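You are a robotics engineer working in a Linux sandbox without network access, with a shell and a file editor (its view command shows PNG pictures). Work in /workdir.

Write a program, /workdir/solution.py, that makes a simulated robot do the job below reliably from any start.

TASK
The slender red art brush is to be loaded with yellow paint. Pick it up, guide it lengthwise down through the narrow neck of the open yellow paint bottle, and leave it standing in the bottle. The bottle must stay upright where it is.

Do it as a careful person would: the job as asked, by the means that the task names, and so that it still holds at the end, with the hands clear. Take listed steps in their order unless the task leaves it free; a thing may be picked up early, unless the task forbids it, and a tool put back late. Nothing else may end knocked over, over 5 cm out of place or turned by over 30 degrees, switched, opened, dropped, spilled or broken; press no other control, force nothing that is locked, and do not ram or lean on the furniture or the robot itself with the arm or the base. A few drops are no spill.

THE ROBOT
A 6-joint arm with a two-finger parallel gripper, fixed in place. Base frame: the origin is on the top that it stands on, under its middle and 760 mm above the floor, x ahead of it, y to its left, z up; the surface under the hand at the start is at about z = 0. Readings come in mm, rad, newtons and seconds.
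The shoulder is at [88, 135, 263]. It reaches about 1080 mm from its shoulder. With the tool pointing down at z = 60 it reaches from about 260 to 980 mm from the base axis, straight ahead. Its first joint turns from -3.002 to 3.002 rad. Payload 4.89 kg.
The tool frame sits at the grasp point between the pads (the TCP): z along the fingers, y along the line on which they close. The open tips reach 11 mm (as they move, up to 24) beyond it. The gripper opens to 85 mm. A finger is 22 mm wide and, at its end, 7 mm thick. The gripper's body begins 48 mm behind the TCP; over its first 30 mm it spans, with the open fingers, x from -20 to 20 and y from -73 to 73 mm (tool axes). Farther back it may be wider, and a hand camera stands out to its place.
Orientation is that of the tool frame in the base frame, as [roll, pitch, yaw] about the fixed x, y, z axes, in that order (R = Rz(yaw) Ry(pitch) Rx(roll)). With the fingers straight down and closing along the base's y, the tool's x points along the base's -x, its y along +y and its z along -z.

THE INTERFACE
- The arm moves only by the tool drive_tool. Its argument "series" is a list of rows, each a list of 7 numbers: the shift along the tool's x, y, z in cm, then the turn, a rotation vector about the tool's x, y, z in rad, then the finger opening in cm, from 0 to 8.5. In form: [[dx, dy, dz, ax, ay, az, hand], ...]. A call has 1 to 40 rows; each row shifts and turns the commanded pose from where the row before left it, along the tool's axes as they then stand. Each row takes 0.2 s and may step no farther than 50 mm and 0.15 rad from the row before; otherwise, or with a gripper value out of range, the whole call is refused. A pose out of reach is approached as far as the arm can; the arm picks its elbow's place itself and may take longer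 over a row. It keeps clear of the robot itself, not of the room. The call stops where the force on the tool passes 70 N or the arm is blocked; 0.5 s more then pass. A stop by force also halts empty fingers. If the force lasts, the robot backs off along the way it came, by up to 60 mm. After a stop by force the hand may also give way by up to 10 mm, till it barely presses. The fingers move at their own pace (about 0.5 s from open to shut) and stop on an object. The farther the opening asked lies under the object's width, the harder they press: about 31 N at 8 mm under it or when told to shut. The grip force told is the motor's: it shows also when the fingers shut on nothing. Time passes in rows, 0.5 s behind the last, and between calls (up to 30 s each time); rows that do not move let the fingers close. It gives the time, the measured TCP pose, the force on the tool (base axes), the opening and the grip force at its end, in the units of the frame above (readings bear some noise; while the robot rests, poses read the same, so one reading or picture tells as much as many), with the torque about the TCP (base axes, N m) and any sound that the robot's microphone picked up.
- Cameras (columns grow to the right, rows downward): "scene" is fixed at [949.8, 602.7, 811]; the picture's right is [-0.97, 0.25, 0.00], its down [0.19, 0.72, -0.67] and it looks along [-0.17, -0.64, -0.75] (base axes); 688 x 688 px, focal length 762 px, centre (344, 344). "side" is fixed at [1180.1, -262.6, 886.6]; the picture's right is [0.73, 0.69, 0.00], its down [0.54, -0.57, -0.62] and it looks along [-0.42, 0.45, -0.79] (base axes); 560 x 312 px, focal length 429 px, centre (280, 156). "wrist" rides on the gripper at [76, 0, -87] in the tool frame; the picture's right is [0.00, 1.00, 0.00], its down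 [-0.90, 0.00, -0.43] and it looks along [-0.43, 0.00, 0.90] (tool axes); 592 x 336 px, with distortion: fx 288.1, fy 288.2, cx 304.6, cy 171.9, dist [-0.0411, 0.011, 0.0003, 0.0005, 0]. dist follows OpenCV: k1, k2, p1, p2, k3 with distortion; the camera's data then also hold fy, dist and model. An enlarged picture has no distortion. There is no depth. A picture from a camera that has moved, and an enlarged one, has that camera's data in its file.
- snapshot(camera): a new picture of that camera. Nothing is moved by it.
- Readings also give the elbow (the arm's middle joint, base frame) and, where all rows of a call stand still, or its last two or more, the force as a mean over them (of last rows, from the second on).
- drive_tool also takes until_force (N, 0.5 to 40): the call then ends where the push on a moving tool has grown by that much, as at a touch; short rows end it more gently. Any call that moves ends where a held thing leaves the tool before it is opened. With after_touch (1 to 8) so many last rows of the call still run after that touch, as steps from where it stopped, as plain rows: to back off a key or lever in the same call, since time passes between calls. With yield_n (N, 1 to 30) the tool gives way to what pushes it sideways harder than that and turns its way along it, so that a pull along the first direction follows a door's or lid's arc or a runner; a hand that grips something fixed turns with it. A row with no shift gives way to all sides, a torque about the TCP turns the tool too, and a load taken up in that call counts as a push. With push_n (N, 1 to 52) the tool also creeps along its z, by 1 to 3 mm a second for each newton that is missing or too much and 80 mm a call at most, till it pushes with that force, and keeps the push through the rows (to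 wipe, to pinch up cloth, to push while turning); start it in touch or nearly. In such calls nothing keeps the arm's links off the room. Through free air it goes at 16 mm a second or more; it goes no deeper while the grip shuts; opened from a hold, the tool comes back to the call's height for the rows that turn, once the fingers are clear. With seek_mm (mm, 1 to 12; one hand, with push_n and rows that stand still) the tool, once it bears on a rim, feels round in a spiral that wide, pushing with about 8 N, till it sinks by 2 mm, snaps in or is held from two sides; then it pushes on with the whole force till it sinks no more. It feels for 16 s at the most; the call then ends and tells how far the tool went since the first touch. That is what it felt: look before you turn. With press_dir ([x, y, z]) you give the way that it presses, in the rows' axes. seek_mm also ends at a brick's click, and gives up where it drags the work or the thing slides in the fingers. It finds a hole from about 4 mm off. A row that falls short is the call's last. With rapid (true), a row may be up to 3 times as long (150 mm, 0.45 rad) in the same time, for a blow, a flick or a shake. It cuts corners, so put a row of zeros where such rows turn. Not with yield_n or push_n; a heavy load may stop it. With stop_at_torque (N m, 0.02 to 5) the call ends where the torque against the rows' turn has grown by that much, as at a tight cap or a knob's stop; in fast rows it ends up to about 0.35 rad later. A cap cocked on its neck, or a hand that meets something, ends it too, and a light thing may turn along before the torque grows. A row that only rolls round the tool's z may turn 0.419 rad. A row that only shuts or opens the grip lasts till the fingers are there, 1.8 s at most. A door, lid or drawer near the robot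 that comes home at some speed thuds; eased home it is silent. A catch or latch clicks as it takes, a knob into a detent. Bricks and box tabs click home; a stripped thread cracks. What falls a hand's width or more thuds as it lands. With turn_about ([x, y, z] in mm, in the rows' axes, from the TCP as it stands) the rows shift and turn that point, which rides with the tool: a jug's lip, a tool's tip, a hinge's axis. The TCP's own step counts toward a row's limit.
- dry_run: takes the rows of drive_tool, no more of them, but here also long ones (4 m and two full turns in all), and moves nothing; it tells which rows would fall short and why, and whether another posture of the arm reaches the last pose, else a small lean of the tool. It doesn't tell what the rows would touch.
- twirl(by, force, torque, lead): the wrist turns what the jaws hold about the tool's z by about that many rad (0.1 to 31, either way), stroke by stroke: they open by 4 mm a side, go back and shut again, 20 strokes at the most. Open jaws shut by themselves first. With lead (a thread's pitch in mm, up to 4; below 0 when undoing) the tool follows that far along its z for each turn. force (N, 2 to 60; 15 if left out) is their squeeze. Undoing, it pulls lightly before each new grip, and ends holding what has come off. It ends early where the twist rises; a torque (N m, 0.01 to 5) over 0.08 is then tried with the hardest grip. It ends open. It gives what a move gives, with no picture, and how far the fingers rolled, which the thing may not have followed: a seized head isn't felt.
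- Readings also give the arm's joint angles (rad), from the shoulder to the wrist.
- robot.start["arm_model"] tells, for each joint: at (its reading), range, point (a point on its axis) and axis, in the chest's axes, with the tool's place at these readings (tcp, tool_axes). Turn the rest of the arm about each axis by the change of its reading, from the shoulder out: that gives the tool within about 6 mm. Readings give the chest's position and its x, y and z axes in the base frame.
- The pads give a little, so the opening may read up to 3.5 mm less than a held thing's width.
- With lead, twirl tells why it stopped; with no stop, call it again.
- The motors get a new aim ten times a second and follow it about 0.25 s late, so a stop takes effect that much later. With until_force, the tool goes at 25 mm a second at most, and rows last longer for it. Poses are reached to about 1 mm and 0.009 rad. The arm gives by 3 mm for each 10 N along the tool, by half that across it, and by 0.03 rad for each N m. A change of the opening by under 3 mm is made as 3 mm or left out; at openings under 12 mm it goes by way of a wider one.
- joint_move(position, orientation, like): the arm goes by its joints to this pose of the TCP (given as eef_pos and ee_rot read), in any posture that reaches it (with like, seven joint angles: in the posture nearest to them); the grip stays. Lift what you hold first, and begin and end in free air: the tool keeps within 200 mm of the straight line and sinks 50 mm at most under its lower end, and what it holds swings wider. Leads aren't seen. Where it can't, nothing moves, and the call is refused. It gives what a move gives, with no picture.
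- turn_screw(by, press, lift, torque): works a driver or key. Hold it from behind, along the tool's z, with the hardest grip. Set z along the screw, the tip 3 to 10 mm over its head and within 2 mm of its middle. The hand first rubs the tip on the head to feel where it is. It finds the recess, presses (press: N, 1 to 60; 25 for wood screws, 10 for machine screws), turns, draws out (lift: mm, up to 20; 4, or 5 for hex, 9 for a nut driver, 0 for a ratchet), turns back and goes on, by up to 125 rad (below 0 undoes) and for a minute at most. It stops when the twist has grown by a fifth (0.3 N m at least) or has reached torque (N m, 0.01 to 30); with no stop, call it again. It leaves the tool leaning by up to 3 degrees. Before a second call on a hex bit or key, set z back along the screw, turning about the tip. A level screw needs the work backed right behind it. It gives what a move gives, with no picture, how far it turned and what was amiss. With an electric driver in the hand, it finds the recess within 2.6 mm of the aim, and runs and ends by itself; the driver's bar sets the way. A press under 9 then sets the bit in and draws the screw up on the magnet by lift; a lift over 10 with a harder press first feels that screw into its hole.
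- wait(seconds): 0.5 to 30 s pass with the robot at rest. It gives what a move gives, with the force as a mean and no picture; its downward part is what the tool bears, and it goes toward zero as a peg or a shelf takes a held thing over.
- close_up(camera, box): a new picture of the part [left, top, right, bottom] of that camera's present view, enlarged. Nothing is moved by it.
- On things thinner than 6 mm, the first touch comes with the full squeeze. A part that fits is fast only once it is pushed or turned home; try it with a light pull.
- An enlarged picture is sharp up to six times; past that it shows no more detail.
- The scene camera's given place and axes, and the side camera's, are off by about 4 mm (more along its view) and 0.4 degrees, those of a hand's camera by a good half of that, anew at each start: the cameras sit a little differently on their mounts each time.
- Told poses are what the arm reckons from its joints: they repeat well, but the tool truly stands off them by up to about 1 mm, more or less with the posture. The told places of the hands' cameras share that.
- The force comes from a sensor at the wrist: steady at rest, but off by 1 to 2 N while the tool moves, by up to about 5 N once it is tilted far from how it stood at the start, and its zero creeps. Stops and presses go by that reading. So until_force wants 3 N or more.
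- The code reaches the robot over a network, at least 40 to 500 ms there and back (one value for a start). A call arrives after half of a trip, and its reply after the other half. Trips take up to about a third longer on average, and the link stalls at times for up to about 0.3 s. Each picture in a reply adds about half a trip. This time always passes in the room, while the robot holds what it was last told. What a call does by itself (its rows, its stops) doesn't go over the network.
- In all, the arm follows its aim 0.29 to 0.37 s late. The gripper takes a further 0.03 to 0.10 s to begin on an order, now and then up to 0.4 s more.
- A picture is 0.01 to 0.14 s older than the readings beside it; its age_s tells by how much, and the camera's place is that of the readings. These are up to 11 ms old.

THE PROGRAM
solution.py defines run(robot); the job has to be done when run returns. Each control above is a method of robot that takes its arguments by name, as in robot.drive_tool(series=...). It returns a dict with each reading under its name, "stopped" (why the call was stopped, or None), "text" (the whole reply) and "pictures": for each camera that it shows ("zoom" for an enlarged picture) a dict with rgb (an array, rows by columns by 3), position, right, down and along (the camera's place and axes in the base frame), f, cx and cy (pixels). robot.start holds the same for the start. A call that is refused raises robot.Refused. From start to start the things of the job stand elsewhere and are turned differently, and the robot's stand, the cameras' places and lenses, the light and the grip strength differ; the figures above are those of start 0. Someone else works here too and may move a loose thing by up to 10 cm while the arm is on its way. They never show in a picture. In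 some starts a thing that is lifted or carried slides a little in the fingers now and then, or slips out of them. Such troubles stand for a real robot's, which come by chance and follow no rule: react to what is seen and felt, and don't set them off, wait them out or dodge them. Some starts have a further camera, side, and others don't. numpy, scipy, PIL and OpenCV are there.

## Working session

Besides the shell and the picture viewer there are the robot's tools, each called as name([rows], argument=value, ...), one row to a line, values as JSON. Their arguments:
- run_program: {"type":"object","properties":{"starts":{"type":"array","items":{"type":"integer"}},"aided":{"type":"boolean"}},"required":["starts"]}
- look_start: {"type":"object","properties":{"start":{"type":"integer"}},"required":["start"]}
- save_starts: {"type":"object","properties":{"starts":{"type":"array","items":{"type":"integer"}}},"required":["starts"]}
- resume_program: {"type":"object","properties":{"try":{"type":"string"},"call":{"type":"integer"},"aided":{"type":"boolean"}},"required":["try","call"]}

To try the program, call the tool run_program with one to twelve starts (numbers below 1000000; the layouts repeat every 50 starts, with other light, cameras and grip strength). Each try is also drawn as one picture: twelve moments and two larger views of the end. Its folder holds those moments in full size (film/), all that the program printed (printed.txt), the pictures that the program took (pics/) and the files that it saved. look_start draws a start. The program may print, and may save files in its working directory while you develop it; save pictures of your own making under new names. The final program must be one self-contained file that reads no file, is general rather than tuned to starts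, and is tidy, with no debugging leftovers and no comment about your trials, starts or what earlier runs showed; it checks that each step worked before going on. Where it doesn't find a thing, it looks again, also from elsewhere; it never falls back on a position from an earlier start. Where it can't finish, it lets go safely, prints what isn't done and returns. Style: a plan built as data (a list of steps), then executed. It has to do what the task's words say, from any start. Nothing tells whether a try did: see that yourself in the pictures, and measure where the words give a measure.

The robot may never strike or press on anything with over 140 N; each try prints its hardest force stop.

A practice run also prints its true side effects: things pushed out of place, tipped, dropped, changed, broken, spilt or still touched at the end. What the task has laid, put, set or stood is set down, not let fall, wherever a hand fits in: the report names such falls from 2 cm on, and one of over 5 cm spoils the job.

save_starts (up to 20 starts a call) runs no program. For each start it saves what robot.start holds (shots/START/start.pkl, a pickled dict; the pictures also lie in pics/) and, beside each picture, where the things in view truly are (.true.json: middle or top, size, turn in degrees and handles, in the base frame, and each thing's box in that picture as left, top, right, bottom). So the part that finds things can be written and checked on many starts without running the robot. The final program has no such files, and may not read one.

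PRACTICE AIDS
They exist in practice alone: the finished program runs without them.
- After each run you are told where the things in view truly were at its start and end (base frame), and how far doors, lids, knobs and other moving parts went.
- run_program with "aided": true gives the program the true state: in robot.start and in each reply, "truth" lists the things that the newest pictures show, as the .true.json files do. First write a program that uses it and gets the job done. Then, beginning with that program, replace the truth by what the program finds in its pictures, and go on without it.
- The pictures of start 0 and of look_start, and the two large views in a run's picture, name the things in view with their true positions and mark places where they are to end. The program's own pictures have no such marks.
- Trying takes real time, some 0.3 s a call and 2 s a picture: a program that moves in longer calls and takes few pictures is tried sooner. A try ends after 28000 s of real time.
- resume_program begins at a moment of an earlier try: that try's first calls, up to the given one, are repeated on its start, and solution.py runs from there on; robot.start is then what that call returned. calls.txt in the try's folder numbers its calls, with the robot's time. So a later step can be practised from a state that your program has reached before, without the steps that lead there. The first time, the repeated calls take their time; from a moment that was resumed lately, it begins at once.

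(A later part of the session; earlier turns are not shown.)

run_program(starts=[34,8,12,7,11,15,20,25,26,27,29,32], aided=true)

```text
start 34: the program ran to its end; ended at 362 s after 285 calls; force stops 0; side effects: none; picture: runs/020_start34/film.png
truly, at the start (base frame, mm): art brush middle [862.0, 21.0, 5.0], turned -50.0 degrees; yellow paint bottle middle [694.0, 212.0, 77.0], turned 152.0 degrees
truly, at the end (base frame, mm): art brush middle [689.0, 211.0, 116.0], turned -8.0 degrees; yellow paint bottle middle [694.0, 212.0, 77.0], turned 152.0 degrees; white paint cup middle [565.0, 233.0, 40.0], turned 0.0 degrees; orange-tipped stir stick middle [648.0, 377.0, 54.0], turned -125.0 degrees; orange paint cup middle [655.0, 387.0, 40.0], turned 0.0 degrees; white-tipped stir stick middle [884.0, 244.0, 54.0], turned 45.0 degrees; nearly empty white cup middle [875.0, 235.0, 40.0], turned 0.0 degrees; layered paint cup middle [372.0, 386.0, 40.0], turned 0.0 degrees; drained green cup middle [665.0, 501.0, 40.0], turned 0.0 degrees; teal paint cup middle [772.0, 478.0, 40.0], turned 0.0 degrees; teal-tipped stir stick middle [782.0, 486.0, 54.0], turned 38.0 degrees; pencil middle [394.0, 0.0, 4.0], turned 0.0 degrees; paint-stained planner sheet middle [394.0, 417.0, 0.0], its own corners [[231.0, 212.0, 0.0], [540.0, 199.0, 0.0], [557.0, 623.0, 0.0], [249.0, 636.0, 0.0]], 100% lying open; yellow paint bottle cap middle [280.0, 130.0, 9.0], turned 0.0 degrees
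truly, parts that move: dial turns from 0 (shut) to 355 (open) degrees: 0 at the start, 0 to 0 on the way, 0 at the end; kitchen scale tare button slides from 0 (shut) to 2 (open) mm: -0 at the start, -0 to -0 on the way, -0 at the end
bring it to the bottle: the brush has slipped out of the fingers
pick up the brush: the brush has slipped out of the fingers
pick up the brush: the fingers did not get the brush between them
lay the brush ready: the brush has slipped out of the fingers
bring it to the bottle: the brush has slipped out of the fingers
pick up the brush: the brush has slipped out of the fingers
pick up the brush: the brush has slipped out of the fingers
pick up the brush: the brush has slipped out of the fingers
aim at the mouth: the cameras disagree about the brush and the mouth
The brush stands in the yellow paint bottle.

start 8: the program ran to its end; ended at 166 s after 117 calls; force stops 0; side effects: none; picture: runs/020_start8/film.png
truly, at the start (base frame, mm): art brush middle [999.0, 6.0, 5.0], turned -93.0 degrees; yellow paint bottle middle [849.0, -107.0, 77.0], turned 15.0 degrees
truly, at the end (base frame, mm): art brush middle [845.0, -110.0, 116.0], turned 22.0 degrees; yellow paint bottle middle [849.0, -107.0, 77.0], turned 15.0 degrees; pencil middle [604.0, 0.0, 4.0], turned 0.0 degrees; white paint cup middle [865.0, 233.0, 40.0], turned 0.0 degrees; yellow paint bottle cap middle [580.0, 130.0, 9.0], turned 0.0 degrees
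lay the brush ready: the brush has slipped out of the fingers
bring it to the bottle: the brush has slipped out of the fingers
The brush stands in the yellow paint bottle.

start 12: the program ran to its end; ended at 454 s after 281 calls; force stops 0; side effects: art brush on the floor; picture: runs/020_start12/film.png
truly, at the start (base frame, mm): art brush middle [946.0, -9.0, 5.0], turned -129.0 degrees; yellow paint bottle middle [691.0, -96.0, 77.0], turned 155.0 degrees
truly, at the end (base frame, mm): art brush middle [1017.0, -893.0, -755.0], turned 97.0 degrees; yellow paint bottle middle [691.0, -96.0, 77.0], turned 155.0 degrees
truly, parts that move: torch gas wheel turns from 0 (shut) to 120 (open) degrees: 0 at the start, 0 to 0 on the way, 0 at the end; torch igniter button slides from 0 (shut) to 6 (open) mm: -0 at the start, -0 to -0 on the way, -0 at the end; water spray bottle trigger turns from 0 (shut) to 20 (open) degrees: -0 at the start, -0 to -0 on the way, -0 at the end; butane can stem slides from 0 (shut) to 3 (open) mm: -0 at the start, -0 to -0 on the way, -0 at the end
bring it to the bottle: the brush has slipped out of the fingers
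find the brush: no camera sees the red brush
find the brush: no camera sees the red brush
find the brush: no camera sees the red brush
find the brush: no camera sees the red brush
find the brush: no camera sees the red brush
Not done: the brush has not been seen standing in the bottle; gave up at: find the brush

start 7: the program ran to its end; ended at 169 s after 121 calls; force stops 0; side effects: none; picture: runs/020_start7/film.png
truly, at the start (base frame, mm): art brush middle [1014.0, 81.0, 5.0], turned -76.0 degrees; yellow paint bottle middle [796.0, -15.0, 77.0], turned 77.0 degrees; yellow paint bottle cap middle [580.0, 130.0, 9.0], turned 0.0 degrees; torch gas wheel middle [200.0, 266.0, 162.0], turned to 0.0 degrees (shut 0.0, open 120.0)
truly, at the end (base frame, mm): art brush middle [791.0, -13.0, 116.0], turned -39.0 degrees; yellow paint bottle middle [796.0, -15.0, 77.0], turned 77.0 degrees; pencil middle [653.0, 1.0, 4.0], turned 0.0 degrees; white paint cup middle [865.0, 233.0, 40.0], turned 0.0 degrees; yellow paint bottle cap middle [580.0, 130.0, 9.0], turned 0.0 degrees; layered paint cup middle [672.0, 386.0, 40.0], turned 0.0 degrees; orange-tipped stir stick middle [948.0, 377.0, 54.0], turned -125.0 degrees
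truly, parts that move: torch gas wheel turns from 0 (shut) to 120 (open) degrees: 0 at the start, 0 to 0 on the way, 0 at the end
aim at the mouth: the brush has slipped out of the fingers
The brush stands in the yellow paint bottle.

start 11: the program ran to its end; ended at 134 s after 76 calls; force stops 0; side effects: none; picture: runs/020_start11/film.png
truly, at the start (base frame, mm): art brush middle [627.0, -63.0, 5.0], turned -165.0 degrees; yellow paint bottle middle [689.0, 59.0, 77.0], turned 34.0 degrees; yellow paint bottle cap middle [530.0, 130.0, 9.0], turned 0.0 degrees; torch gas wheel middle [150.0, 266.0, 162.0], turned to 0.0 degrees (shut 0.0, open 120.0); torch igniter button middle [150.0, 239.0, 135.0], slid to -0.0 (shut 0.0, open 6.0); layered paint cup middle [622.0, 386.0, 40.0], turned 0.0 degrees
truly, at the end (base frame, mm): art brush middle [691.0, 55.0, 116.0], turned 130.0 degrees; yellow paint bottle middle [689.0, 59.0, 77.0], turned 34.0 degrees; white paint cup middle [815.0, 233.0, 40.0], turned 0.0 degrees; yellow paint bottle cap middle [530.0, 130.0, 9.0], turned 0.0 degrees; pencil middle [606.0, 0.0, 4.0], turned 0.0 degrees; layered paint cup middle [622.0, 386.0, 40.0], turned 0.0 degrees; paint-stained planner sheet middle [644.0, 417.0, 0.0], its own corners [[481.0, 212.0, 0.0], [790.0, 199.0, 0.0], [807.0, 623.0, 0.0], [499.0, 636.0, 0.0]], 100% lying open
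truly, parts that move: torch gas wheel turns from 0 (shut) to 120 (open) degrees: 0 at the start, 0 to 0 on the way, 0 at the end; torch igniter button slides from 0 (shut) to 6 (open) mm: -0 at the start, -0 to -0 on the way, -0 at the end
lower it through the neck: the brush has slipped out of the fingers
The brush stands in the yellow paint bottle.

start 15: the program ran to its end; ended at 165 s after 111 calls; force stops 0; side effects: none; picture: runs/020_start15/film.png
truly, at the start (base frame, mm): art brush middle [1028.0, -84.0, 5.0], turned -148.0 degrees; yellow paint bottle middle [655.0, 118.0, 77.0], turned -108.0 degrees; torch gas wheel middle [200.0, 266.0, 162.0], turned to 0.0 degrees (shut 0.0, open 120.0); torch igniter button middle [200.0, 239.0, 135.0], slid to -0.0 (shut 0.0, open 6.0); gas torch middle [200.0, 292.0, 78.0], turned 0.0 degrees; water spray bottle middle [100.0, 420.0, 112.0], turned 20.0 degrees; blank canvas middle [423.0, 528.0, 9.0], turned -1.0 degrees; butane refill can middle [100.0, 210.0, 85.0], turned 12.0 degrees
truly, at the end (base frame, mm): art brush middle [650.0, 118.0, 116.0], turned -1.0 degrees; yellow paint bottle middle [655.0, 118.0, 77.0], turned -108.0 degrees; yellow paint bottle cap middle [580.0, 130.0, 9.0], turned 0.0 degrees; layered paint cup middle [672.0, 386.0, 40.0], turned 0.0 degrees; pencil middle [671.0, 0.0, 4.0], turned 0.0 degrees; white paint cup middle [865.0, 233.0, 40.0], turned 0.0 degrees; paint-stained planner sheet middle [694.0, 417.0, 0.0], its own corners [[531.0, 212.0, 0.0], [840.0, 199.0, 0.0], [857.0, 623.0, 0.0], [549.0, 636.0, 0.0]], 100% lying open; torch gas wheel middle [200.0, 266.0, 162.0], turned to 0.0 degrees (shut 0.0, open 120.0); torch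 igniter button middle [200.0, 239.0, 135.0], slid to -0.0 (shut 0.0, open 6.0)
truly, parts that move: torch gas wheel turns from 0 (shut) to 120 (open) degrees: 0 at the start, 0 to 0 on the way, 0 at the end; torch igniter button slides from 0 (shut) to 6 (open) mm: -0 at the start, -0 to -0 on the way, -0 at the end
bring it to the bottle: the brush has slipped out of the fingers
The brush stands in the yellow paint bottle.

start 20: the program ran to its end; ended at 145 s after 97 calls; force stops 0; side effects: none; picture: runs/020_start20/film.png
truly, at the start (base frame, mm): art brush middle [737.0, -33.0, 5.0], turned 88.0 degrees; yellow paint bottle middle [903.0, 68.0, 77.0], turned -170.0 degrees
truly, at the end (base frame, mm): art brush middle [907.0, 72.0, 116.0], turned -113.0 degrees; yellow paint bottle middle [903.0, 68.0, 77.0], turned -170.0 degrees; white paint cup middle [865.0, 233.0, 40.0], turned 0.0 degrees; yellow paint bottle cap middle [580.0, 130.0, 9.0], turned 0.0 degrees; pencil middle [535.0, 0.0, 4.0], turned 0.0 degrees
pick up the brush: the brush no longer lies where it was seen
lower it through the neck: the brush has slipped out of the fingers
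The brush stands in the yellow paint bottle.

start 25: the program ran to its end; ended at 166 s after 130 calls; force stops 0; side effects: none; picture: runs/020_start25/film.png
truly, at the start (base frame, mm): art brush middle [864.0, 76.0, 5.0], turned 158.0 degrees; yellow paint bottle middle [689.0, 149.0, 77.0], turned -31.0 degrees; yellow paint bottle cap middle [530.0, 130.0, 9.0], turned 0.0 degrees; torch gas wheel middle [150.0, 266.0, 162.0], turned to 0.0 degrees (shut 0.0, open 120.0); torch igniter button middle [150.0, 239.0, 135.0], slid to -0.0 (shut 0.0, open 6.0); layered paint cup middle [622.0, 386.0, 40.0], turned 0.0 degrees; pencil middle [503.0, 0.0, 4.0], turned 0.0 degrees; gas torch middle [150.0, 292.0, 78.0], turned 0.0 degrees
truly, at the end (base frame, mm): art brush middle [688.0, 145.0, 116.0], turned 87.0 degrees; yellow paint bottle middle [689.0, 149.0, 77.0], turned -31.0 degrees; yellow paint bottle cap middle [530.0, 130.0, 9.0], turned 0.0 degrees; pencil middle [503.0, 0.0, 4.0], turned 0.0 degrees; white paint cup middle [815.0, 233.0, 40.0], turned 0.0 degrees; layered paint cup middle [622.0, 386.0, 40.0], turned 0.0 degrees; paint-stained planner sheet middle [644.0, 417.0, 0.0], its own corners [[481.0, 212.0, 0.0], [790.0, 199.0, 0.0], [807.0, 623.0, 0.0], [499.0, 636.0, 0.0]], 100% lying open
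truly, parts that move: torch gas wheel turns from 0 (shut) to 120 (open) degrees: 0 at the start, 0 to 0 on the way, 0 at the end; torch igniter button slides from 0 (shut) to 6 (open) mm: -0 at the start, -0 to -0 on the way, -0 at the end
pick up the brush: the brush no longer lies where it was seen
bring it to the bottle: the brush has slipped out of the fingers
The brush stands in the yellow paint bottle.

start 26: the program ran to its end; ended at 157 s after 110 calls; force stops 0; side effects: none; picture: runs/020_start26/film.png
truly, at the start (base frame, mm): art brush middle [987.0, 31.0, 5.0], turned 173.0 degrees; yellow paint bottle middle [731.0, 139.0, 77.0], turned 60.0 degrees; torch gas wheel middle [200.0, 266.0, 162.0], turned to 0.0 degrees (shut 0.0, open 120.0); torch igniter button middle [200.0, 239.0, 135.0], slid to -0.0 (shut 0.0, open 6.0); gas torch middle [200.0, 292.0, 78.0], turned 0.0 degrees; butane refill can middle [100.0, 210.0, 85.0], turned 12.0 degrees; yellow paint bottle cap middle [580.0, 130.0, 9.0], turned 0.0 degrees; water spray bottle middle [100.0, 420.0, 112.0], turned 20.0 degrees
truly, at the end (base frame, mm): art brush middle [726.0, 137.0, 116.0], turned 26.0 degrees; yellow paint bottle middle [731.0, 139.0, 77.0], turned 60.0 degrees; layered paint cup middle [672.0, 386.0, 40.0], turned 0.0 degrees; yellow paint bottle cap middle [580.0, 130.0, 9.0], turned 0.0 degrees; white paint cup middle [865.0, 233.0, 40.0], turned 0.0 degrees; paint-stained planner sheet middle [694.0, 417.0, 0.0], its own corners [[531.0, 212.0, 0.0], [840.0, 199.0, 0.0], [857.0, 623.0, 0.0], [549.0, 636.0, 0.0]], 100% lying open; pencil middle [564.0, 0.0, 4.0], turned 0.0 degrees; orange-tipped stir stick middle [948.0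, 377.0, 54.0], turned -125.0 degrees; orange paint cup middle [955.0, 387.0, 40.0], turned 0.0 degrees
truly, parts that move: torch gas wheel turns from 0 (shut) to 120 (open) degrees: 0 at the start, 0 to 0 on the way, 0 at the end; torch igniter button slides from 0 (shut) to 6 (open) mm: -0 at the start, -0 to -0 on the way, -0 at the end
bring it to the bottle: the brush has slipped out of the fingers
The brush stands in the yellow paint bottle.

start 27: the program ran to its end; ended at 132 s after 93 calls; force stops 0; side effects: none; picture: runs/020_start27/film.png
truly, at the start (base frame, mm): art brush middle [1069.0, 50.0, 5.0], turned -12.0 degrees; yellow paint bottle middle [1059.0, 178.0, 77.0], turned 95.0 degrees; torch gas wheel middle [200.0, 266.0, 162.0], turned to 0.0 degrees (shut 0.0, open 120.0); torch igniter button middle [200.0, 239.0, 135.0], slid to -0.0 (shut 0.0, open 6.0); gas torch middle [200.0, 292.0, 78.0], turned 0.0 degrees; water spray bottle trigger middle [71.0, 410.0, 180.0], turned to -0.0 degrees (shut 0.0, open 20.0)
truly, at the end (base frame, mm): art brush middle [1061.0, 174.0, 116.0], turned 102.0 degrees; yellow paint bottle middle [1059.0, 178.0, 77.0], turned 95.0 degrees; orange-tipped stir stick middle [948.0, 377.0, 54.0], turned -125.0 degrees; white paint cup middle [865.0, 233.0, 40.0], turned 0.0 degrees; orange paint cup middle [955.0, 387.0, 40.0], turned 0.0 degrees; white-tipped stir stick middle [1184.0, 244.0, 54.0], turned 45.0 degrees; nearly empty white cup middle [1175.0, 235.0, 40.0], turned 0.0 degrees; teal-tipped stir stick middle [1082.0, 486.0, 54.0], turned 38.0 degrees; teal paint cup middle [1072.0, 478.0, 40.0], turned 0.0 degrees; drained green cup middle [965.0,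 501.0, 40.0], turned 0.0 degrees; clean plastic cup middle [1260.0, 475.0, 40.0], turned 0.0 degrees; layered paint cup middle [672.0, 386.0, 40.0], turned 0.0 degrees
truly, parts that move: torch gas wheel turns from 0 (shut) to 120 (open) degrees: 0 at the start, 0 to 0 on the way, 0 at the end; torch igniter button slides from 0 (shut) to 6 (open) mm: -0 at the start, -0 to -0 on the way, -0 at the end; water spray bottle trigger turns from 0 (shut) to 20 (open) degrees: -0 at the start, -0 to -0 on the way, -0 at the end
pick up the brush: the brush no longer lies where it was seen
lower it through the neck: the brush has slipped out of the fingers
The brush stands in the yellow paint bottle.

start 29: the program ran to its end; ended at 139 s after 110 calls; force stops 0; side effects: none; picture: runs/020_start29/film.png
truly, at the start (base frame, mm): art brush middle [796.0, 21.0, 5.0], turned 57.0 degrees; yellow paint bottle middle [593.0, -94.0, 77.0], turned 13.0 degrees; torch gas wheel middle [200.0, 266.0, 162.0], turned to 0.0 degrees (shut 0.0, open 120.0); layered paint cup middle [672.0, 386.0, 40.0], turned 0.0 degrees; torch igniter button middle [200.0, 239.0, 135.0], slid to -0.0 (shut 0.0, open 6.0); blank canvas middle [423.0, 528.0, 9.0], turned -1.0 degrees; gas torch middle [200.0, 292.0, 78.0], turned 0.0 degrees; paint-stained planner sheet middle [694.0, 417.0, 0.0], its own corners [[531.0, 212.0, 0.0], [840.0, 199.0, 0.0], [857.0, 623.0, 0.0], [549.0, 636.0, 0.0]], 100% lying open; yellow paint bottle cap middle [580.0, 130.0, 9.0], turned 0.0 degrees
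truly, at the end (base frame, mm): art brush middle [596.0, -90.0, 116.0], turned -130.0 degrees; yellow paint bottle middle [593.0, -94.0, 77.0], turned 13.0 degrees; pencil middle [500.0, -36.0, 4.0], turned 0.0 degrees; yellow paint bottle cap middle [580.0, 130.0, 9.0], turned 0.0 degrees; white paint cup middle [865.0, 233.0, 40.0], turned 0.0 degrees
truly, parts that move: torch gas wheel turns from 0 (shut) to 120 (open) degrees: 0 at the start, 0 to 0 on the way, 0 at the end; torch igniter button slides from 0 (shut) to 6 (open) mm: -0 at the start, -0 to -0 on the way, -0 at the end
pick up the brush: the brush no longer lies where it was seen
bring it to the bottle: the brush has slipped out of the fingers
The brush stands in the yellow paint bottle.

start 32: the program ran to its end; ended at 153 s after 108 calls; force stops 0; side effects: none; picture: runs/020_start32/film.png
truly, at the start (base frame, mm): art brush middle [1021.0, 61.0, 5.0], turned 34.0 degrees; yellow paint bottle middle [1080.0, 233.0, 77.0], turned -116.0 degrees
truly, at the end (base frame, mm): art brush middle [1076.0, 237.0, 116.0], turned -51.0 degrees; yellow paint bottle middle [1080.0, 233.0, 77.0], turned -116.0 degrees; white paint cup middle [865.0, 233.0, 40.0], turned 0.0 degrees; orange-tipped stir stick middle [948.0, 377.0, 54.0], turned -125.0 degrees; orange paint cup middle [955.0, 387.0, 40.0], turned 0.0 degrees; white-tipped stir stick middle [1184.0, 244.0, 54.0], turned 45.0 degrees; nearly empty white cup middle [1175.0, 235.0, 40.0], turned 0.0 degrees; teal-tipped stir stick middle [1082.0, 486.0, 54.0], turned 38.0 degrees; teal paint cup middle [1072.0, 478.0, 40.0], turned 0.0 degrees; drained green cup middle [965.0, 501.0, 40.0], turned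 0.0 degrees; layered paint cup middle [672.0, 386.0, 40.0], turned 0.0 degrees; clean plastic cup middle [1260.0, 475.0, 40.0], turned 0.0 degrees
truly, parts that move: kitchen scale tare button slides from 0 (shut) to 2 (open) mm: -0 at the start, -0 to -0 on the way, -0 at the end
pick up the brush: the brush no longer lies where it was seen
bring it to the bottle: the brush has slipped out of the fingers
The brush stands in the yellow paint bottle.
```

```bash
cd /workdir && ls && cat build.sh && wc -l src/*.py && ls runs | tail -30
```

```text
build.sh
core.py
dev
pics
runs
shots
solution.py
src
src_v1
src_v2
src_v3
start0
summ.py
#!/bin/bash
# build.sh final | dev [noside] [drop LO HI]
cat src/a_head.py src/b_see.py src/c_arm.py src/d_table.py src/e_plan.py src/f_aim.py src/g_job.py > core.py
cp core.py solution.py
if [ "$1" != final ]; then
  echo "NO_SIDE = False; DROP = None; DROP_STEP = None; STAGE = None; BELIEF = None" >> solution.py
  shift; for a in "$@"; do echo "$a" >> solution.py; done
  cat dev/hooks.py >> solution.py
fi
python3 -c "import ast;ast.parse(open('solution.py').read())"
   72 src/a_head.py
  290 src/b_see.py
  102 src/c_arm.py
  118 src/d_table.py
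  354 src/e_plan.py
   52 src/f_aim.py
  594 src/g_job.py
 1582 total
018_start12
018_start2
018_start3
018_start5
018_start6
018_start9
019_start13
019_start14
019_start16
019_start17
019_start18
019_start19
019_start21
019_start28
019_start30
019_start31
019_start33
019_start34
020_start11
020_start12
020_start15
020_start20
020_start25
020_start26
020_start27
020_start29
020_start32
020_start34
020_start7
020_start8
```

```bash
cd /workdir && cat src/a_head.py src/b_see.py
```

```text
"""Stand the red art brush, bristles down, in the open yellow paint bottle.

The brush is pinched near the end of its handle with the hand leaning, so that it can be hung
upright and lowered until the bristles touch the bottom.  A brush that lies badly for that grip
is first laid down afresh.  Lengths are in mm and angles in rad, in the base frame.
"""
from collections import Counter, namedtuple
from itertools import product

import cv2
import numpy as np
from scipy import ndimage, optimize
from scipy.spatial.transform import Rotation

EX, EY, UP = np.eye(3)
DEG = np.pi / 180

# The brush.  A station is a distance from the end of the handle.
BRUSH_LENGTH = 225.0
HANDLE_LENGTH = 168.0
HANDLE_WIDTHS = ([0, 48, 138, HANDLE_LENGTH], [3.2, 6.0, 9.2, 6.8])
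BRUSH_REST_HEIGHT = 4.7
BALANCE_STATION = 125.0
DIP_STATION = 48.0

# The bottle.
RIM_HEIGHT = 153.0
MOUTH_RADIUS = 12.0
BOTTLE_RADII = ([0, 108, 122, 133, 135, RIM_HEIGHT], [26, 26, 22, 16, 13.4, 13.4])
BOTTLE_FLOOR = 6.0

# The fingers.
TIP_REACH = 24.2
PAD_HALF_WIDTH = 11.0
FINGER_DROP = 29.0

Brush = namedtuple("Brush", "butt along")


class StepFailed(Exception):
    """A step found that it has not worked."""


def unit(v):
    return v / np.linalg.norm(v, axis=-1, keepdims=True)


def heading(azimuth):
    azimuth = np.asarray(azimuth, float)
    return np.stack([np.cos(azimuth), np.sin(azimuth), np.zeros_like(azimuth)], -1)


def azimuth_of(v):
    return np.arctan2(v[..., 1], v[..., 0])


def angle_between(azimuth, other):
    return np.arccos(np.cos(azimuth - other))


def dot(a, b):
    return np.sum(a * b, -1)


def length(v):
    return np.linalg.norm(v, axis=-1)


def combinations(*values):
    """One array for each argument; together they run through all combinations."""
    return [v.ravel() for v in np.meshgrid(*values, indexing="ij")]


# ---------------------------------------------------------------- pictures

class View:
    """One picture, with the place and the lens of its camera."""

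    def __init__(self, camera, picture):
        self.camera = camera
        self.rgb = np.asarray(picture["rgb"], np.float32)
        self.eye = np.asarray(picture["position"], float)
        self.axes = np.array([picture[k] for k in ("right", "down", "along")], float)
        self.focal = np.array([picture["f"], picture.get("fy") or picture["f"]], float)
        self.centre = np.array([picture["cx"], picture["cy"]], float)
        self.dist = picture.get("dist")
        self.size = np.array(self.rgb.shape[1::-1])

    def project(self, points):
        """Pixel coordinates of points, and whether they lie in the picture."""
        local = (np.asarray(points, float) - self.eye) @ self.axes.T
        depth = np.maximum(local[..., 2], 1.0)
        x, y = local[..., 0] / depth, local[..., 1] / depth
        if self.dist is not None:
            k1, k2, p1, p2, k3 = self.dist[:5]
            r2 = np.minimum(x * x + y * y, 3.0)
            gain = 1 + r2 * (k1 + r2 * (k2 + r2 * k3))
            x, y = (x * gain + 2 * p1 * x * y + p2 * (r2 + 2 * x * x),
                    y * gain + 2 * p2 * x * y + p1 * (r2 + 2 * y * y))
        pixel = np.stack([x, y], -1) * self.focal + self.centre
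        inside = (local[..., 2] > 20) & np.all((pixel > 1) & (pixel < self.size - 1), -1)
        return pixel, inside

    def sample(self, image, points):
        """Values of an image-sized map at points (0 outside), and which lie in the picture."""
        pixel, inside = self.project(points)
        rows_columns = np.moveaxis(pixel[..., ::-1] - 0.5, -1, 0)
        return ndimage.map_coordinates(image, rows_columns, order=1) * inside, inside

    def channels(self):
        return np.moveaxis(self.rgb, -1, 0)

    def redness(self):
        r, g, b = self.channels()
        return np.clip(np.minimum(r - g, r - 2 * g + b) / 120, 0, 1)

    def tanness(self):
        r, g, b = self.channels()
        return np.clip(np.minimum(1.5 * (r - g), g - b) / 30, 0, 1)

    def yellowness(self):
        r, g, b = self.channels()
        top = np.maximum(r, g) + 20
        strong = np.clip(((np.minimum(r, g) - b) / top - 0.25) / 0.15, 0, 1)
        not_green = np.clip(((r - g) / top + 0.07) / 0.05, 0, 1)
        not_orange = np.clip((0.32 - (r - g) / top) / 0.07, 0, 1)
        return strong * not_green * not_orange


def plane_grid(middle, u, v, half_u, half_v, step):
    """Points of a rectangle, as an array of rows (along v) by columns (along u)."""
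    a = np.arange(-half_u, half_u + step / 2, step)
    b = np.arange(-half_v, half_v + step / 2, step)
    return middle + a[None, :, None] * u + b[:, None, None] * v


def beside_fingers(view, pose, opening):
    """1 where a hand camera picture is not covered by the fingers, else 0."""
    mask = np.ones(view.rgb.shape[:2], np.uint8)
    inner, outer, tip = opening / 2 - 4.5, opening / 2 + 11.5, np.interp(opening, [0, 40, 85], [28, 26, 15])
    outline = [(inner, tip), (outer, tip), (85, -70), (inner, -70)]
    for side in (-1, 1):
        corners = [(x, side * y, z) for x in (-13, 13) for y, z in outline]
        pixels = view.project(pose[0] + np.array(corners) @ pose[1].T)[0]
        cv2.fillConvexPoly(mask, cv2.convexHull(pixels.astype(np.int32)), 0)
    return mask.astype(np.float32)


# ---------------------------------------------------------------- the bottle in a picture

def spot_bottle(view, middle, half):
    """Rough place of the mouth from the bottle's yellow outline, and the match (0 to 1)."""
    yellow = view.yellowness()
    heights = np.array([4, 20, 45, 70, 88, 98, 108, 118, 127, 143, 150])
    radii = np.interp(heights, *BOTTLE_RADII)
    weights = np.where(heights > 80, 1.0, 0.5)
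    for half, step in ((half, 10.0), (14.0, 2.0)):
        feet = plane_grid(middle * [1, 1, 0], EX, EY, half, half, step).reshape(-1, 3)
        across = unit(np.cross(UP, feet - view.eye))[:, None]
        axis = feet[:, None] + heights[:, None] * UP

        def band(offsets):
            sides = [view.sample(yellow, axis + s * offsets[:, None] * across)[0] for s in (-1, 1)]
            return np.mean(sides, 0) @ weights / weights.sum()

        match = (band(0.3 * radii) + band(0.8 * radii)) / 2 - band(radii + 10)
        beyond = unit((feet - view.eye) * [1, 1, 0]) * 26 + feet + RIM_HEIGHT * UP
        match -= 0.25 * view.sample(yellow, beyond)[0]
        middle = feet[np.argmax(match)]
    return middle + RIM_HEIGHT * UP, match.max()


def fit_mouth(view, guess, half):
    """The middle of the bright rim round the darker opening, or None."""
    light = np.log(ndimage.gaussian_filter(view.rgb[..., :2].mean(-1), 0.7) + 10)
    yellow = view.yellowness()
    spokes = heading(np.linspace(0, 2 * np.pi, 48, endpoint=False))
    middle = guess * [1, 1, 0] + RIM_HEIGHT * UP
    for half, step in ((half, 0.7), (1.0, 0.1)):
        places = plane_grid(middle, EX, EY, half, half, step).reshape(-1, 1, 3)
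        inner = places + (MOUTH_RADIUS - 1.0) * spokes
        rim = places + (MOUTH_RADIUS + 0.6) * spokes
        (dark, seen_dark), (bright, seen_bright) = view.sample(light, inner), view.sample(light, rim)
        edge = np.tanh((bright - dark) / 0.2) * seen_dark * seen_bright
        match = np.mean(edge * (0.3 + 0.7 * view.sample(yellow, inner)[0]), 1)
        middle = places[np.argmax(match), 0]
    return middle if match.max() > 0.3 else None


# ---------------------------------------------------------------- the brush in a picture

Trace = namedtuple("Trace", "brush match seen ferrule")
HANDLE_MATCH = 0.6


def handle_mask(station, offset):
    """How far the red handle covers points given along and across its axis (0 to 1)."""
    half_width = np.interp(station, *HANDLE_WIDTHS) / 2
    ends = np.minimum(station, HANDLE_LENGTH - station)
    return np.clip(half_width - np.abs(offset) + 0.5, 0, 1) * np.clip(ends + 0.5, 0, 1)


def red_streaks(view, red, middle, u, v, half_u, half_v, angles):
    """The likeliest places and directions of a thin red streak within a plane."""
    step = 2.0
    grid = plane_grid(middle, u, v, half_u, half_v, step)
    flat = view.sample(red, grid)[0].astype(np.float32)
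    disk = cv2.getStructuringElement(cv2.MORPH_ELLIPSE, (11, 11))
    thin = np.minimum(cv2.morphologyEx(flat, cv2.MORPH_TOPHAT, disk), 0.35)
    b, a = np.mgrid[-38:39, -38:39] * step
    best, best_angle = np.full(flat.shape, -1.0), np.zeros(flat.shape)
    for angle in angles:
        along = np.abs(a * np.cos(angle) + b * np.sin(angle)) < 75
        off = np.abs(b * np.cos(angle) - a * np.sin(angle))
        core, flank = along & (off < 3), along & (off > 8) & (off < 14)
        kernel = (core / core.sum() - flank / flank.sum()).astype(np.float32)
        response = cv2.filter2D(thin, -1, kernel, borderType=cv2.BORDER_CONSTANT)
        best_angle[response > best] = angle
        best = np.maximum(best, response)
    streaks = []
    for _ in range(3):
        at = np.unravel_index(np.argmax(best), best.shape)
        if best[at] > 0.03:
            streaks.append((grid[at], np.cos(best_angle[at]) * u + np.sin(best_angle[at]) * v))
        best[length(grid - grid[at]) < 70] = -1
    return streaks


def trace_handle(view, red, middle, along, normal):
    """Fit the tapered handle to a red streak that runs through middle in the way of along."""
    stations, offsets = np.arange(-170.0, 171.0), np.arange(-10, 10.1, 0.5)
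    for _ in range(3):
        across = np.cross(normal, along)
        strip, seen = view.sample(red, plane_grid(middle, along, across, 170, 10, 0.5)[:, ::2])
        seen = seen.all(0)
        flanks = np.maximum(strip[:4].mean(0), strip[-4:].mean(0))
        strip = np.maximum(strip - flanks, 0) * seen
        level = np.percentile(strip.max(0), 85)
        if level < 0.12:
            return None
        strip = np.clip(strip / level, 0, 1)
        body = np.maximum(strip - 0.3, 0)
        on = ndimage.binary_opening(body.sum(0) > 1.5, np.ones(7))
        if on.sum() < 35:
            return None
        centres = (offsets @ body)[on] / body.sum(0)[on]
        weights = np.ones(on.sum())
        for _ in range(6):
            slope, shift = np.polyfit(stations[on], centres, 1, w=weights)
            weights = 1 / np.hypot(1, (centres - shift - slope * stations[on]) / 0.4)
        middle, along = middle + shift * across, unit(along + slope * across)

    butts = np.arange(-170.0, 3.0)
    model = handle_mask(stations - butts[:, None, None], offsets[:, None]) * seen
    overlap = np.einsum("kij,ij->k", model, strip)
    norms = np.sqrt(np.sum(model ** 2, (1, 2)) * np.sum(strip ** 2)) + 1e-6
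    best = np.argmax(overlap / norms)
    station = stations - butts[best]
    shown = station[on & (station > 0) & (station < HANDLE_LENGTH)]
    if len(shown) < 35:
        return None

    core = strip[np.abs(offsets) <= 2.5].mean(0)
    drop = np.convolve(core, np.r_[-np.ones(4), 0, np.ones(4)] / 4, "same")
    drop *= (np.abs(station - HANDLE_LENGTH) < 15) & ndimage.binary_erosion(seen, np.ones(9))
    ferrule = middle + stations[np.argmax(drop)] * along if drop.max() > 0.45 else None
    brush = Brush(middle + butts[best] * along, along)
    return Trace(brush, overlap[best] / norms[best], (shown[0], shown[-1]), ferrule)


def best_of(traces):
    """The trace that matches the handle best, or None if none matches well."""
    return max((t for t in traces if t and t.match > HANDLE_MATCH), key=lambda t: t.match, default=None)


def find_brush_in_plane(view, middle, u, v, half, least_match):
    """The best trace of a brush taken to lie round middle in the plane of u and v, or None."""
    red, tan, normal = view.redness(), view.tanness(), np.cross(u, v)
    streaks = red_streaks(view, red, middle, u, v, half, half, np.arange(0, 180, 3) * DEG)
    traces = [trace_handle(view, red, place, way * along, normal)
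              for (place, along), way in product(streaks, (1, -1))]

    def likelihood(trace):
        butt, along = trace.brush
        end = plane_grid(butt + 207 * along, along, np.cross(normal, along), 9, 8, 1.0)
        patch = view.sample(tan, end)[0]
        bristles = patch[6:11].mean() - patch[[0, -1]].mean()
        return trace.match + 0.3 * bristles - 0.3 * along[2] ** 3

    return max((t for t in traces if t and t.match > least_match), key=likelihood, default=None)


def is_whole(trace):
    """Whether a trace shows so much of the handle that the brush's place is certain."""
    if trace.ferrule is not None and trace.match > 0.88:
        return np.ptp(trace.seen) > 90
    return trace.match > 0.75 and np.ptp(trace.seen) > 145


def find_lying_brush(view, middle, half):
    """The best trace of the brush lying on the table round middle, or None."""
    middle = middle * [1, 1, 0] + BRUSH_REST_HEIGHT * UP
    return find_brush_in_plane(view, middle, EX, EY, half, HANDLE_MATCH)


def retrace_lying_brush(view, old):
    """The trace of the brush if it still lies close to the line of old, else None."""
    red, middle = view.redness(), old.butt + HANDLE_LENGTH / 2 * old.along
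    return best_of(trace_handle(view, red, middle + aside * np.cross(UP, old.along), old.along, UP)
                   for aside in (0, -6, 6))


def lengthwise_slide(view, uncovered, trace, old, thin_end_ahead):
    """How far a traced brush has slid from old, going by the handle's end ahead of the hand.

    The red may seem to end short where it goes out of sight, and also where it is thin.
    """
    butt, along = trace.brush
    if thin_end_ahead:
        end, station, way, doubt = butt + trace.seen[0] * along, 0.0, -1, 38.0
    else:
        end = butt + (trace.seen[1] + 1) * along if trace.ferrule is None else trace.ferrule
        station, way, doubt = HANDLE_LENGTH, 1, 0.0
    if view.sample(uncovered, end + np.outer([3, 8], way * along))[0].min() < 0.5:
        doubt = np.inf
    beyond = way * (dot(end - old.butt, along) - station)
    return 0.0 if -doubt < beyond < 0 else way * beyond


def triangulate_brush(first, second, near):
    """The brush in space from two pictures taken a step apart, or None where they do not tell."""
    sight = unit(near - first.eye)
    u = unit(np.cross(first.axes[1], sight))
    one, other = (find_brush_in_plane(view, near, u, np.cross(sight, u), 240.0, 0.4)
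                  for view in (first, second))
    if one is None or other is None:
        return None
    normal = unit(np.cross(other.brush.along, other.brush.butt - second.eye))
    apart = dot(second.eye - first.eye, normal)
    rays = one.brush.butt + np.outer(one.seen, one.brush.along) - first.eye
    ends = first.eye + rays * (apart / (rays @ normal))[:, None]
    if abs(apart) < 15 or length(ends - near).max() > 350 or ends[:, 2].min() < -20:
        return None
    middle, along = ends.mean(0), unit(ends[1] - ends[0])
    trace = find_brush_in_plane(first, middle, along, unit(np.cross(along, middle - first.eye)), 90.0, 0.5)
    if trace is None:
        return None
    butt, along = trace.brush
    lower_part_hidden = along[2] < 0 and np.ptp(trace.seen) < 130
    return Brush(butt + trace.seen[0] * along if lower_part_hidden else butt, along)


def find_upheld_brush(view, expected):
    """The trace of a brush that is off the table and roughly as expected, or None."""
    red = view.redness()
    middle = expected.butt + HANDLE_LENGTH / 2 * expected.along
    across = unit(np.cross(expected.along, middle - view.eye))
    normal = np.cross(expected.along, across)
    streaks = red_streaks(view, red, middle, expected.along, across, 130, 70,
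                          np.arange(-42, 43, 3) * DEG)
    return best_of(trace_handle(view, red, place, along, normal) for place, along in streaks)
```

```bash
cd /workdir && cat src/c_arm.py src/d_table.py src/f_aim.py
```

```text
# ---------------------------------------------------------------- the arm

def tool_axes(azimuth, lean):
    """Tool axes with level jaws: x (the camera's side) toward azimuth, z leaning that way."""
    azimuth, lean = np.broadcast_arrays(azimuth, lean)
    h, c, s = heading(azimuth), np.cos(lean)[..., None], np.sin(lean)[..., None]
    x, z = c * h + s * UP, s * h - c * UP
    return np.stack([x, np.cross(z, x), z], -1)


def hand_balls(opening):
    """Balls (x, y, z, radius) in the tool frame that cover the hand; the fingers come first."""
    y = opening / 2
    side = [(-5, y + 4, 18, 7), (5, y + 4, 18, 7), (0, y + 6, 2, 12), (0, y + 8, -16, 15),
            (0, 14 + 0.8 * y, -34, 20), (0, 32 + 0.45 * y, -50, 20), (0, 48 + 0.15 * y, -68, 18)]
    both = [(x, s * y, z, r) for x, y, z, r in side for s in (-1, 1)]
    body = [(0, 0, -75, 36), (0, 0, -110, 43), (0, 0, -150, 44), (0, 0, -195, 44), (0, 0, -255, 46),
            (-46, 0, -92, 28), (55, 0, -115, 16), (82, 0, -96, 27)]
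    return np.array(both + body, float)


FINGER_BALLS = 8


class Arm:
    """Kinematics of the arm in the posture in which it starts: elbow up, wrist down."""

    def __init__(self, start):
        model = start["arm_model"]
        chest = np.array(start["chest position"], float)
        base, shoulder, _, elbow, wrist1, wrist2, wrist3 = np.array(model["point"], float)
        side = np.array(model["axis"][1], float)

        def span(a, b):
            return length(b - a - dot(b - a, side) * side)

        self.pivot = base + chest
        self.upper, self.fore = span(shoulder, elbow), span(elbow, wrist1)
        self.sideways = [dot(p - base, side) for p in (shoulder, wrist1, wrist2)]
        self.link = abs(dot(wrist3 - wrist2, np.array(model["axis"][5], float)))
        self.tool = dot(np.array(model["tcp"], float) - wrist2, np.array(model["axis"][6], float))
        self.limits = np.delete(np.array(model["range"], float), 2, 0)

    def joints(self, position, axes):
        """Joint angles for poses, and the room (mm) left to the nearest bound of the reach."""
        x, z = axes[..., 0], axes[..., 2]
        wrist = position - self.tool * z - self.pivot
        radius = length(wrist[..., :2])
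        pan = azimuth_of(wrist) - np.arcsin(np.minimum(self.sideways[2] / radius, 1))
        out, left = heading(pan), heading(pan + np.pi / 2)
        swivel = np.arccos(np.clip(dot(z, left), -1, 1))
        pitch = np.arctan2(-dot(z, out), -z[..., 2])
        link = np.cos(pitch)[..., None] * out - np.sin(pitch)[..., None] * UP
        ahead, above = dot(wrist - self.link * link, out), (wrist - self.link * link)[..., 2]
        far = np.hypot(ahead, above)
        cosine = (far ** 2 - self.upper ** 2 - self.fore ** 2) / (2 * self.upper * self.fore)
        bend = np.arccos(np.clip(cosine, -1, 1))
        lift = np.arctan2(ahead, above) - np.arctan2(self.fore * np.sin(bend),
                                                     self.upper + self.fore * np.cos(bend))
        roll = np.arctan2(dot(x, np.cross(link, z)), -dot(x, link))
        angles = np.stack([pan, lift, bend, lift + bend - pitch, swivel, roll], -1)
        slack = np.minimum(angles - self.limits[:, 0], self.limits[:, 1] - angles)
        room = np.min([self.upper + self.fore - far, radius - self.sideways[2] - 40,
                       400 * slack.min(-1) - 10, 200 * (np.sin(swivel) - 0.3)], 0)
        return angles, room

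    def skeleton(self, angles):
        """Tool position, tool axes and the points where the links meet."""
        pan, lift, bend, tilt, swivel, roll = (a[..., None] for a in np.moveaxis(angles, -1, 0))
        out, left = heading(pan[..., 0]), heading(pan[..., 0] + np.pi / 2)

        def ray(from_up):
            return np.sin(from_up) * out + np.cos(from_up) * UP

        elbow = self.pivot + self.upper * ray(lift)
        fore_end = elbow + self.fore * ray(lift + bend)
        link = ray(lift + bend - tilt + np.pi / 2)
        z = np.sin(swivel) * ray(lift + bend - tilt + np.pi) + np.cos(swivel) * left
        x = np.sin(roll) * np.cross(link, z) - np.cos(roll) * link
        upper_side, fore_side, wrist_side = (d * left for d in self.sideways)
        wrist = fore_end + wrist_side + self.link * link
        points = dict(shoulder=self.pivot + upper_side, upper_end=elbow + upper_side,
                      elbow=elbow + fore_side, fore_end=fore_end + fore_side,
                      wrist2=fore_end + wrist_side, wrist=wrist, left=left, link=link)
        return wrist + self.tool * z, np.stack([x, np.cross(z, x), z], -1), points

    def balls(self, angles, opening):
        """Centres and radii of balls round the hand and the links, and how many are the hand's."""
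        position, axes, at = self.skeleton(angles)
        hand = hand_balls(opening)
        centres = [position[..., None, :] + np.einsum("...ij,kj->...ki", axes, hand[:, :3])]
        radii = [hand[:, 3]]
        links = [(at["wrist"] + 25 * at["link"], at["wrist2"] - 25 * at["link"], 4, 48),
                 (at["wrist2"], at["fore_end"] - 25 * at["left"], 5, 50),
                 (at["fore_end"], at["elbow"], 8, 50),
                 (at["upper_end"], at["shoulder"], 7, 66)]
        for a, b, count, radius in links:
            centres.append(np.moveaxis(np.linspace(a, b, count), 0, -2))
            radii.append(np.full(count, radius))
        return np.concatenate(centres, -2), np.concatenate(radii), len(hand)


# ---------------------------------------------------------------- the table and what stands on it

STEREO_STEP = 40.0


class Relief:
    """Heights of what two hand camera pictures, taken a level step apart, both show."""

    PIXEL = 1.5
    HALF = np.array([660.0, 420.0])

    def __init__(self, first, second, mask):
        self.eye = first.eye
        self.middle = first.eye - first.axes[2] * first.eye[2] / first.axes[2, 2]
        step = (second.eye - first.eye) * [1, 1, 0]
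        self.frame = np.array([unit(step), np.cross(UP, unit(step))])
        ground = plane_grid(self.middle, *self.frame, *self.HALF, self.PIXEL)
        parallax, known = self.match(first, second, mask, ground)
        distance, nearest = ndimage.distance_transform_edt(~known, return_indices=True)
        parallax = parallax[tuple(nearest)]
        heights = self.eye[2] * parallax / np.maximum(length(step) + parallax, 1)

        # Thin things are told by their colour: the brush is left out, a pencil is a low thing.
        red = first.sample(first.redness(), ground)[0] > 0.3
        red &= ~ndimage.binary_dilation(ndimage.binary_opening(red, iterations=6), iterations=20)
        raised = (heights > 11) & ~ndimage.binary_dilation(red, iterations=4)
        bulky = ndimage.binary_opening(raised, iterations=7)
        raised = ndimage.binary_dilation(bulky, iterations=8, mask=raised)
        yellow = ndimage.binary_dilation(first.sample(first.yellowness(), ground)[0] > 0.6, iterations=2)
        filled = ndimage.maximum_filter(ndimage.minimum_filter(heights * raised, 4), 31)
        heights = np.select([raised, yellow], [filled, 8.0], np.minimum(heights, 0))
        self.heights = np.where(ndimage.binary_erosion(distance < 16, iterations=14), heights, np.nan)
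        light = first.sample(first.rgb.mean(-1), ground)[0]
        self.pale = 1.0 * (light > 2 * np.percentile(light[known], 15))

    def match(self, first, second, mask, ground):
        """The parallax (mm) of the two pictures laid out on the table, and where it is known."""
        images, shown = [], []
        for seed, view in enumerate((first, second)):
            inside = view.sample(mask, ground)[0] > 0.9
            image = np.dstack([view.sample(channel, ground)[0] for channel in view.channels()])
            filler = np.random.default_rng(seed).integers(90, 110, image.shape)
            images.append(np.where(inside[..., None], image, filler).astype(np.uint8))
            shown.append(ndimage.binary_erosion(inside, iterations=4))
        matcher = cv2.StereoSGBM_create(minDisparity=-22, numDisparities=64, blockSize=5, P1=600, P2=3600,
                                        disp12MaxDiff=1, uniquenessRatio=5, speckleWindowSize=80,
                                        speckleRange=2, preFilterCap=31, mode=cv2.STEREO_SGBM_MODE_HH)
        shift = matcher.compute(*images) / 16
        rows, columns = np.indices(shift.shape)
        partner = np.clip(columns - np.round(shift).astype(int), 0, shift.shape[1] - 1)
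        return shift * self.PIXEL, (shift > -22) & shown[0] & shown[1][rows, partner]

    def behind(self, layer, points):
        """The value of a layer at what was seen in line with each point; nan where that is not known."""
        sight = points - self.eye
        ground = self.eye + sight * (self.eye[2] / np.maximum(-sight[..., 2:], 1))
        pixel = ((ground - self.middle) @ self.frame.T + self.HALF) / self.PIXEL
        return ndimage.map_coordinates(layer, np.moveaxis(pixel[..., ::-1], -1, 0), order=0, cval=np.nan)


class Table:
    """The table's outline and the free room over it; unseen room counts as taken up to cup height."""

    CELL = 8.0
    ORIGIN = np.array([100.0, -600.0, 4.0])
    SHAPE = (170, 165, 22)
    UNSEEN_HEIGHT = 105.0

    def __init__(self):
        self.points = self.ORIGIN + self.CELL * np.stack(np.indices(self.SHAPE), -1)
        self.free = np.zeros(self.SHAPE, bool)
        self.suspect = self.points[..., 2] < self.UNSEEN_HEIGHT
        self.top_votes = np.zeros(self.SHAPE[:2])
        self.paper_votes = np.zeros(self.SHAPE[:2])
        self.inland = self.off_paper = self.gap = None

    def add(self, relief):
        seen = relief.behind(relief.heights, self.points)
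        self.free |= self.points[..., 2] > seen
        self.suspect |= np.abs(self.points[..., 2] - seen) < self.CELL
        self.top_votes += 1.0 * (np.abs(seen[..., 0]) < 40) - 1.5 * (seen[..., 0] < -200)
        pale = relief.behind(relief.pale, self.points[:, :, 0])
        self.paper_votes += np.where(np.abs(seen[..., 0] + 15) < 25, 2 * pale - 1, 0)

    def settle(self, mouth):
        """Work out the distances to the table's edge, to loose paper and to things but the bottle."""
        top = ndimage.binary_opening(self.top_votes > 0, iterations=2)
        top = ndimage.binary_fill_holes(ndimage.binary_closing(top, iterations=4))
        self.inland = ndimage.distance_transform_edt(top) * self.CELL
        paper = ndimage.binary_opening(ndimage.binary_closing(self.paper_votes > 0), iterations=4)
        paper[0, 0] = True
        self.off_paper = ndimage.distance_transform_edt(~paper) * self.CELL
        taken = self.suspect & ~self.free & (length((self.points - mouth)[..., :2]) > 48)
        parts, _ = ndimage.label(taken)
        taken &= np.isin(parts, parts[:, :, 0]) & (np.bincount(parts.ravel())[parts] > 13)
        self.gap = ndimage.distance_transform_edt(~taken) * self.CELL - self.CELL / 2

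    def cells(self, points):
        return np.moveaxis((points - self.ORIGIN) / self.CELL, -1, 0)

    def to_edge(self, points):
        return ndimage.map_coordinates(self.inland, self.cells(points)[:2], order=1)

    def to_paper(self, points):
        return ndimage.map_coordinates(self.off_paper, self.cells(points)[:2], order=1)

    def to_things(self, points):
        gap = ndimage.map_coordinates(self.gap, self.cells(points), order=1, mode="nearest")
        return np.hypot(np.maximum(gap, 0), np.maximum(points[..., 2] - self.points[0, 0, -1, 2], 0))


def to_bottle(points, mouth):
    """Distance of points from the bottle under mouth."""
    radius, height = length((points - mouth)[..., :2]), points[..., 2]
    body = np.hypot(np.maximum(radius - 26, 0), np.maximum(height - 128, 0))
    neck = np.hypot(np.maximum(radius - 16, 0), np.maximum(height - RIM_HEIGHT, 0))
    return np.minimum(body, neck)

# ---------------------------------------------------------------- aiming

Sight = namedtuple("Sight", "camera eye point pose")


def fit_aim(expected, pinch, mouth_sights, line_sights, ferrule_sights):
    """The held brush (tool frame), the mouth and the worst misfit in units of its spread.

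    Each camera's mounting error is fitted as well, so that it drops out of the offset between
    brush and mouth.  The brush is known to run through the point pinch between the pads.
    """
    cameras = sorted({s.camera for s in mouth_sights + line_sights})
    frame = np.array([expected.along, EY, np.cross(expected.along, EY)])
    station = dot(pinch - expected.butt, expected.along)
    spreads = [15.0, 0.5, 2.0, 2 * DEG, 10 * DEG, 40.0, 40.0, 1.0]
    for camera in cameras:
        spreads += [2.0] * 3 + [0.25 * DEG] * 3 if camera == "wrist" else [4.5] * 3 + [0.45 * DEG] * 3

    def unpack(scaled):
        x = scaled * spreads
        along = unit(np.r_[1, x[3:5]] @ frame)
        butt = pinch + x[1:3] @ frame[1:] + (x[0] - station) * along
        errors = dict(zip(cameras, x[8:].reshape(-1, 2, 3)))
        return Brush(butt, along), mouth_sights[-1].point + x[5:8], errors

    def misfits(scaled):
        held, mouth, errors = unpack(scaled)

        def ray(sight):
            mounting = sight.pose[1] if sight.camera == "wrist" else np.eye(3)
            shift, turn = errors[sight.camera] @ mounting.T
            way = unit(sight.point - sight.eye)
            return sight.eye + shift, unit(way + np.cross(turn, way))

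        out = [scaled]
        for sight in mouth_sights:
            eye, way = ray(sight)
            out.append(np.cross(mouth - eye, way) / 0.6)
        for sight in line_sights:
            (eye, way), brush = ray(sight), in_base(held, *sight.pose)
            out.append([dot(brush.butt - eye, unit(np.cross(way, brush.along))) / 0.5])
        for sight in ferrule_sights:
            (eye, way), brush = ray(sight), in_base(held, *sight.pose)
            lengthwise = unit(brush.along - dot(brush.along, way) * way)
            out.append([dot(brush.butt + HANDLE_LENGTH * brush.along - eye, lengthwise) / 2.0])
        return np.concatenate(out)

    fit = optimize.least_squares(misfits, np.zeros(len(spreads)))
    held, mouth, _ = unpack(fit.x)
    return held, mouth, np.abs(fit.fun[5:]).max()
```

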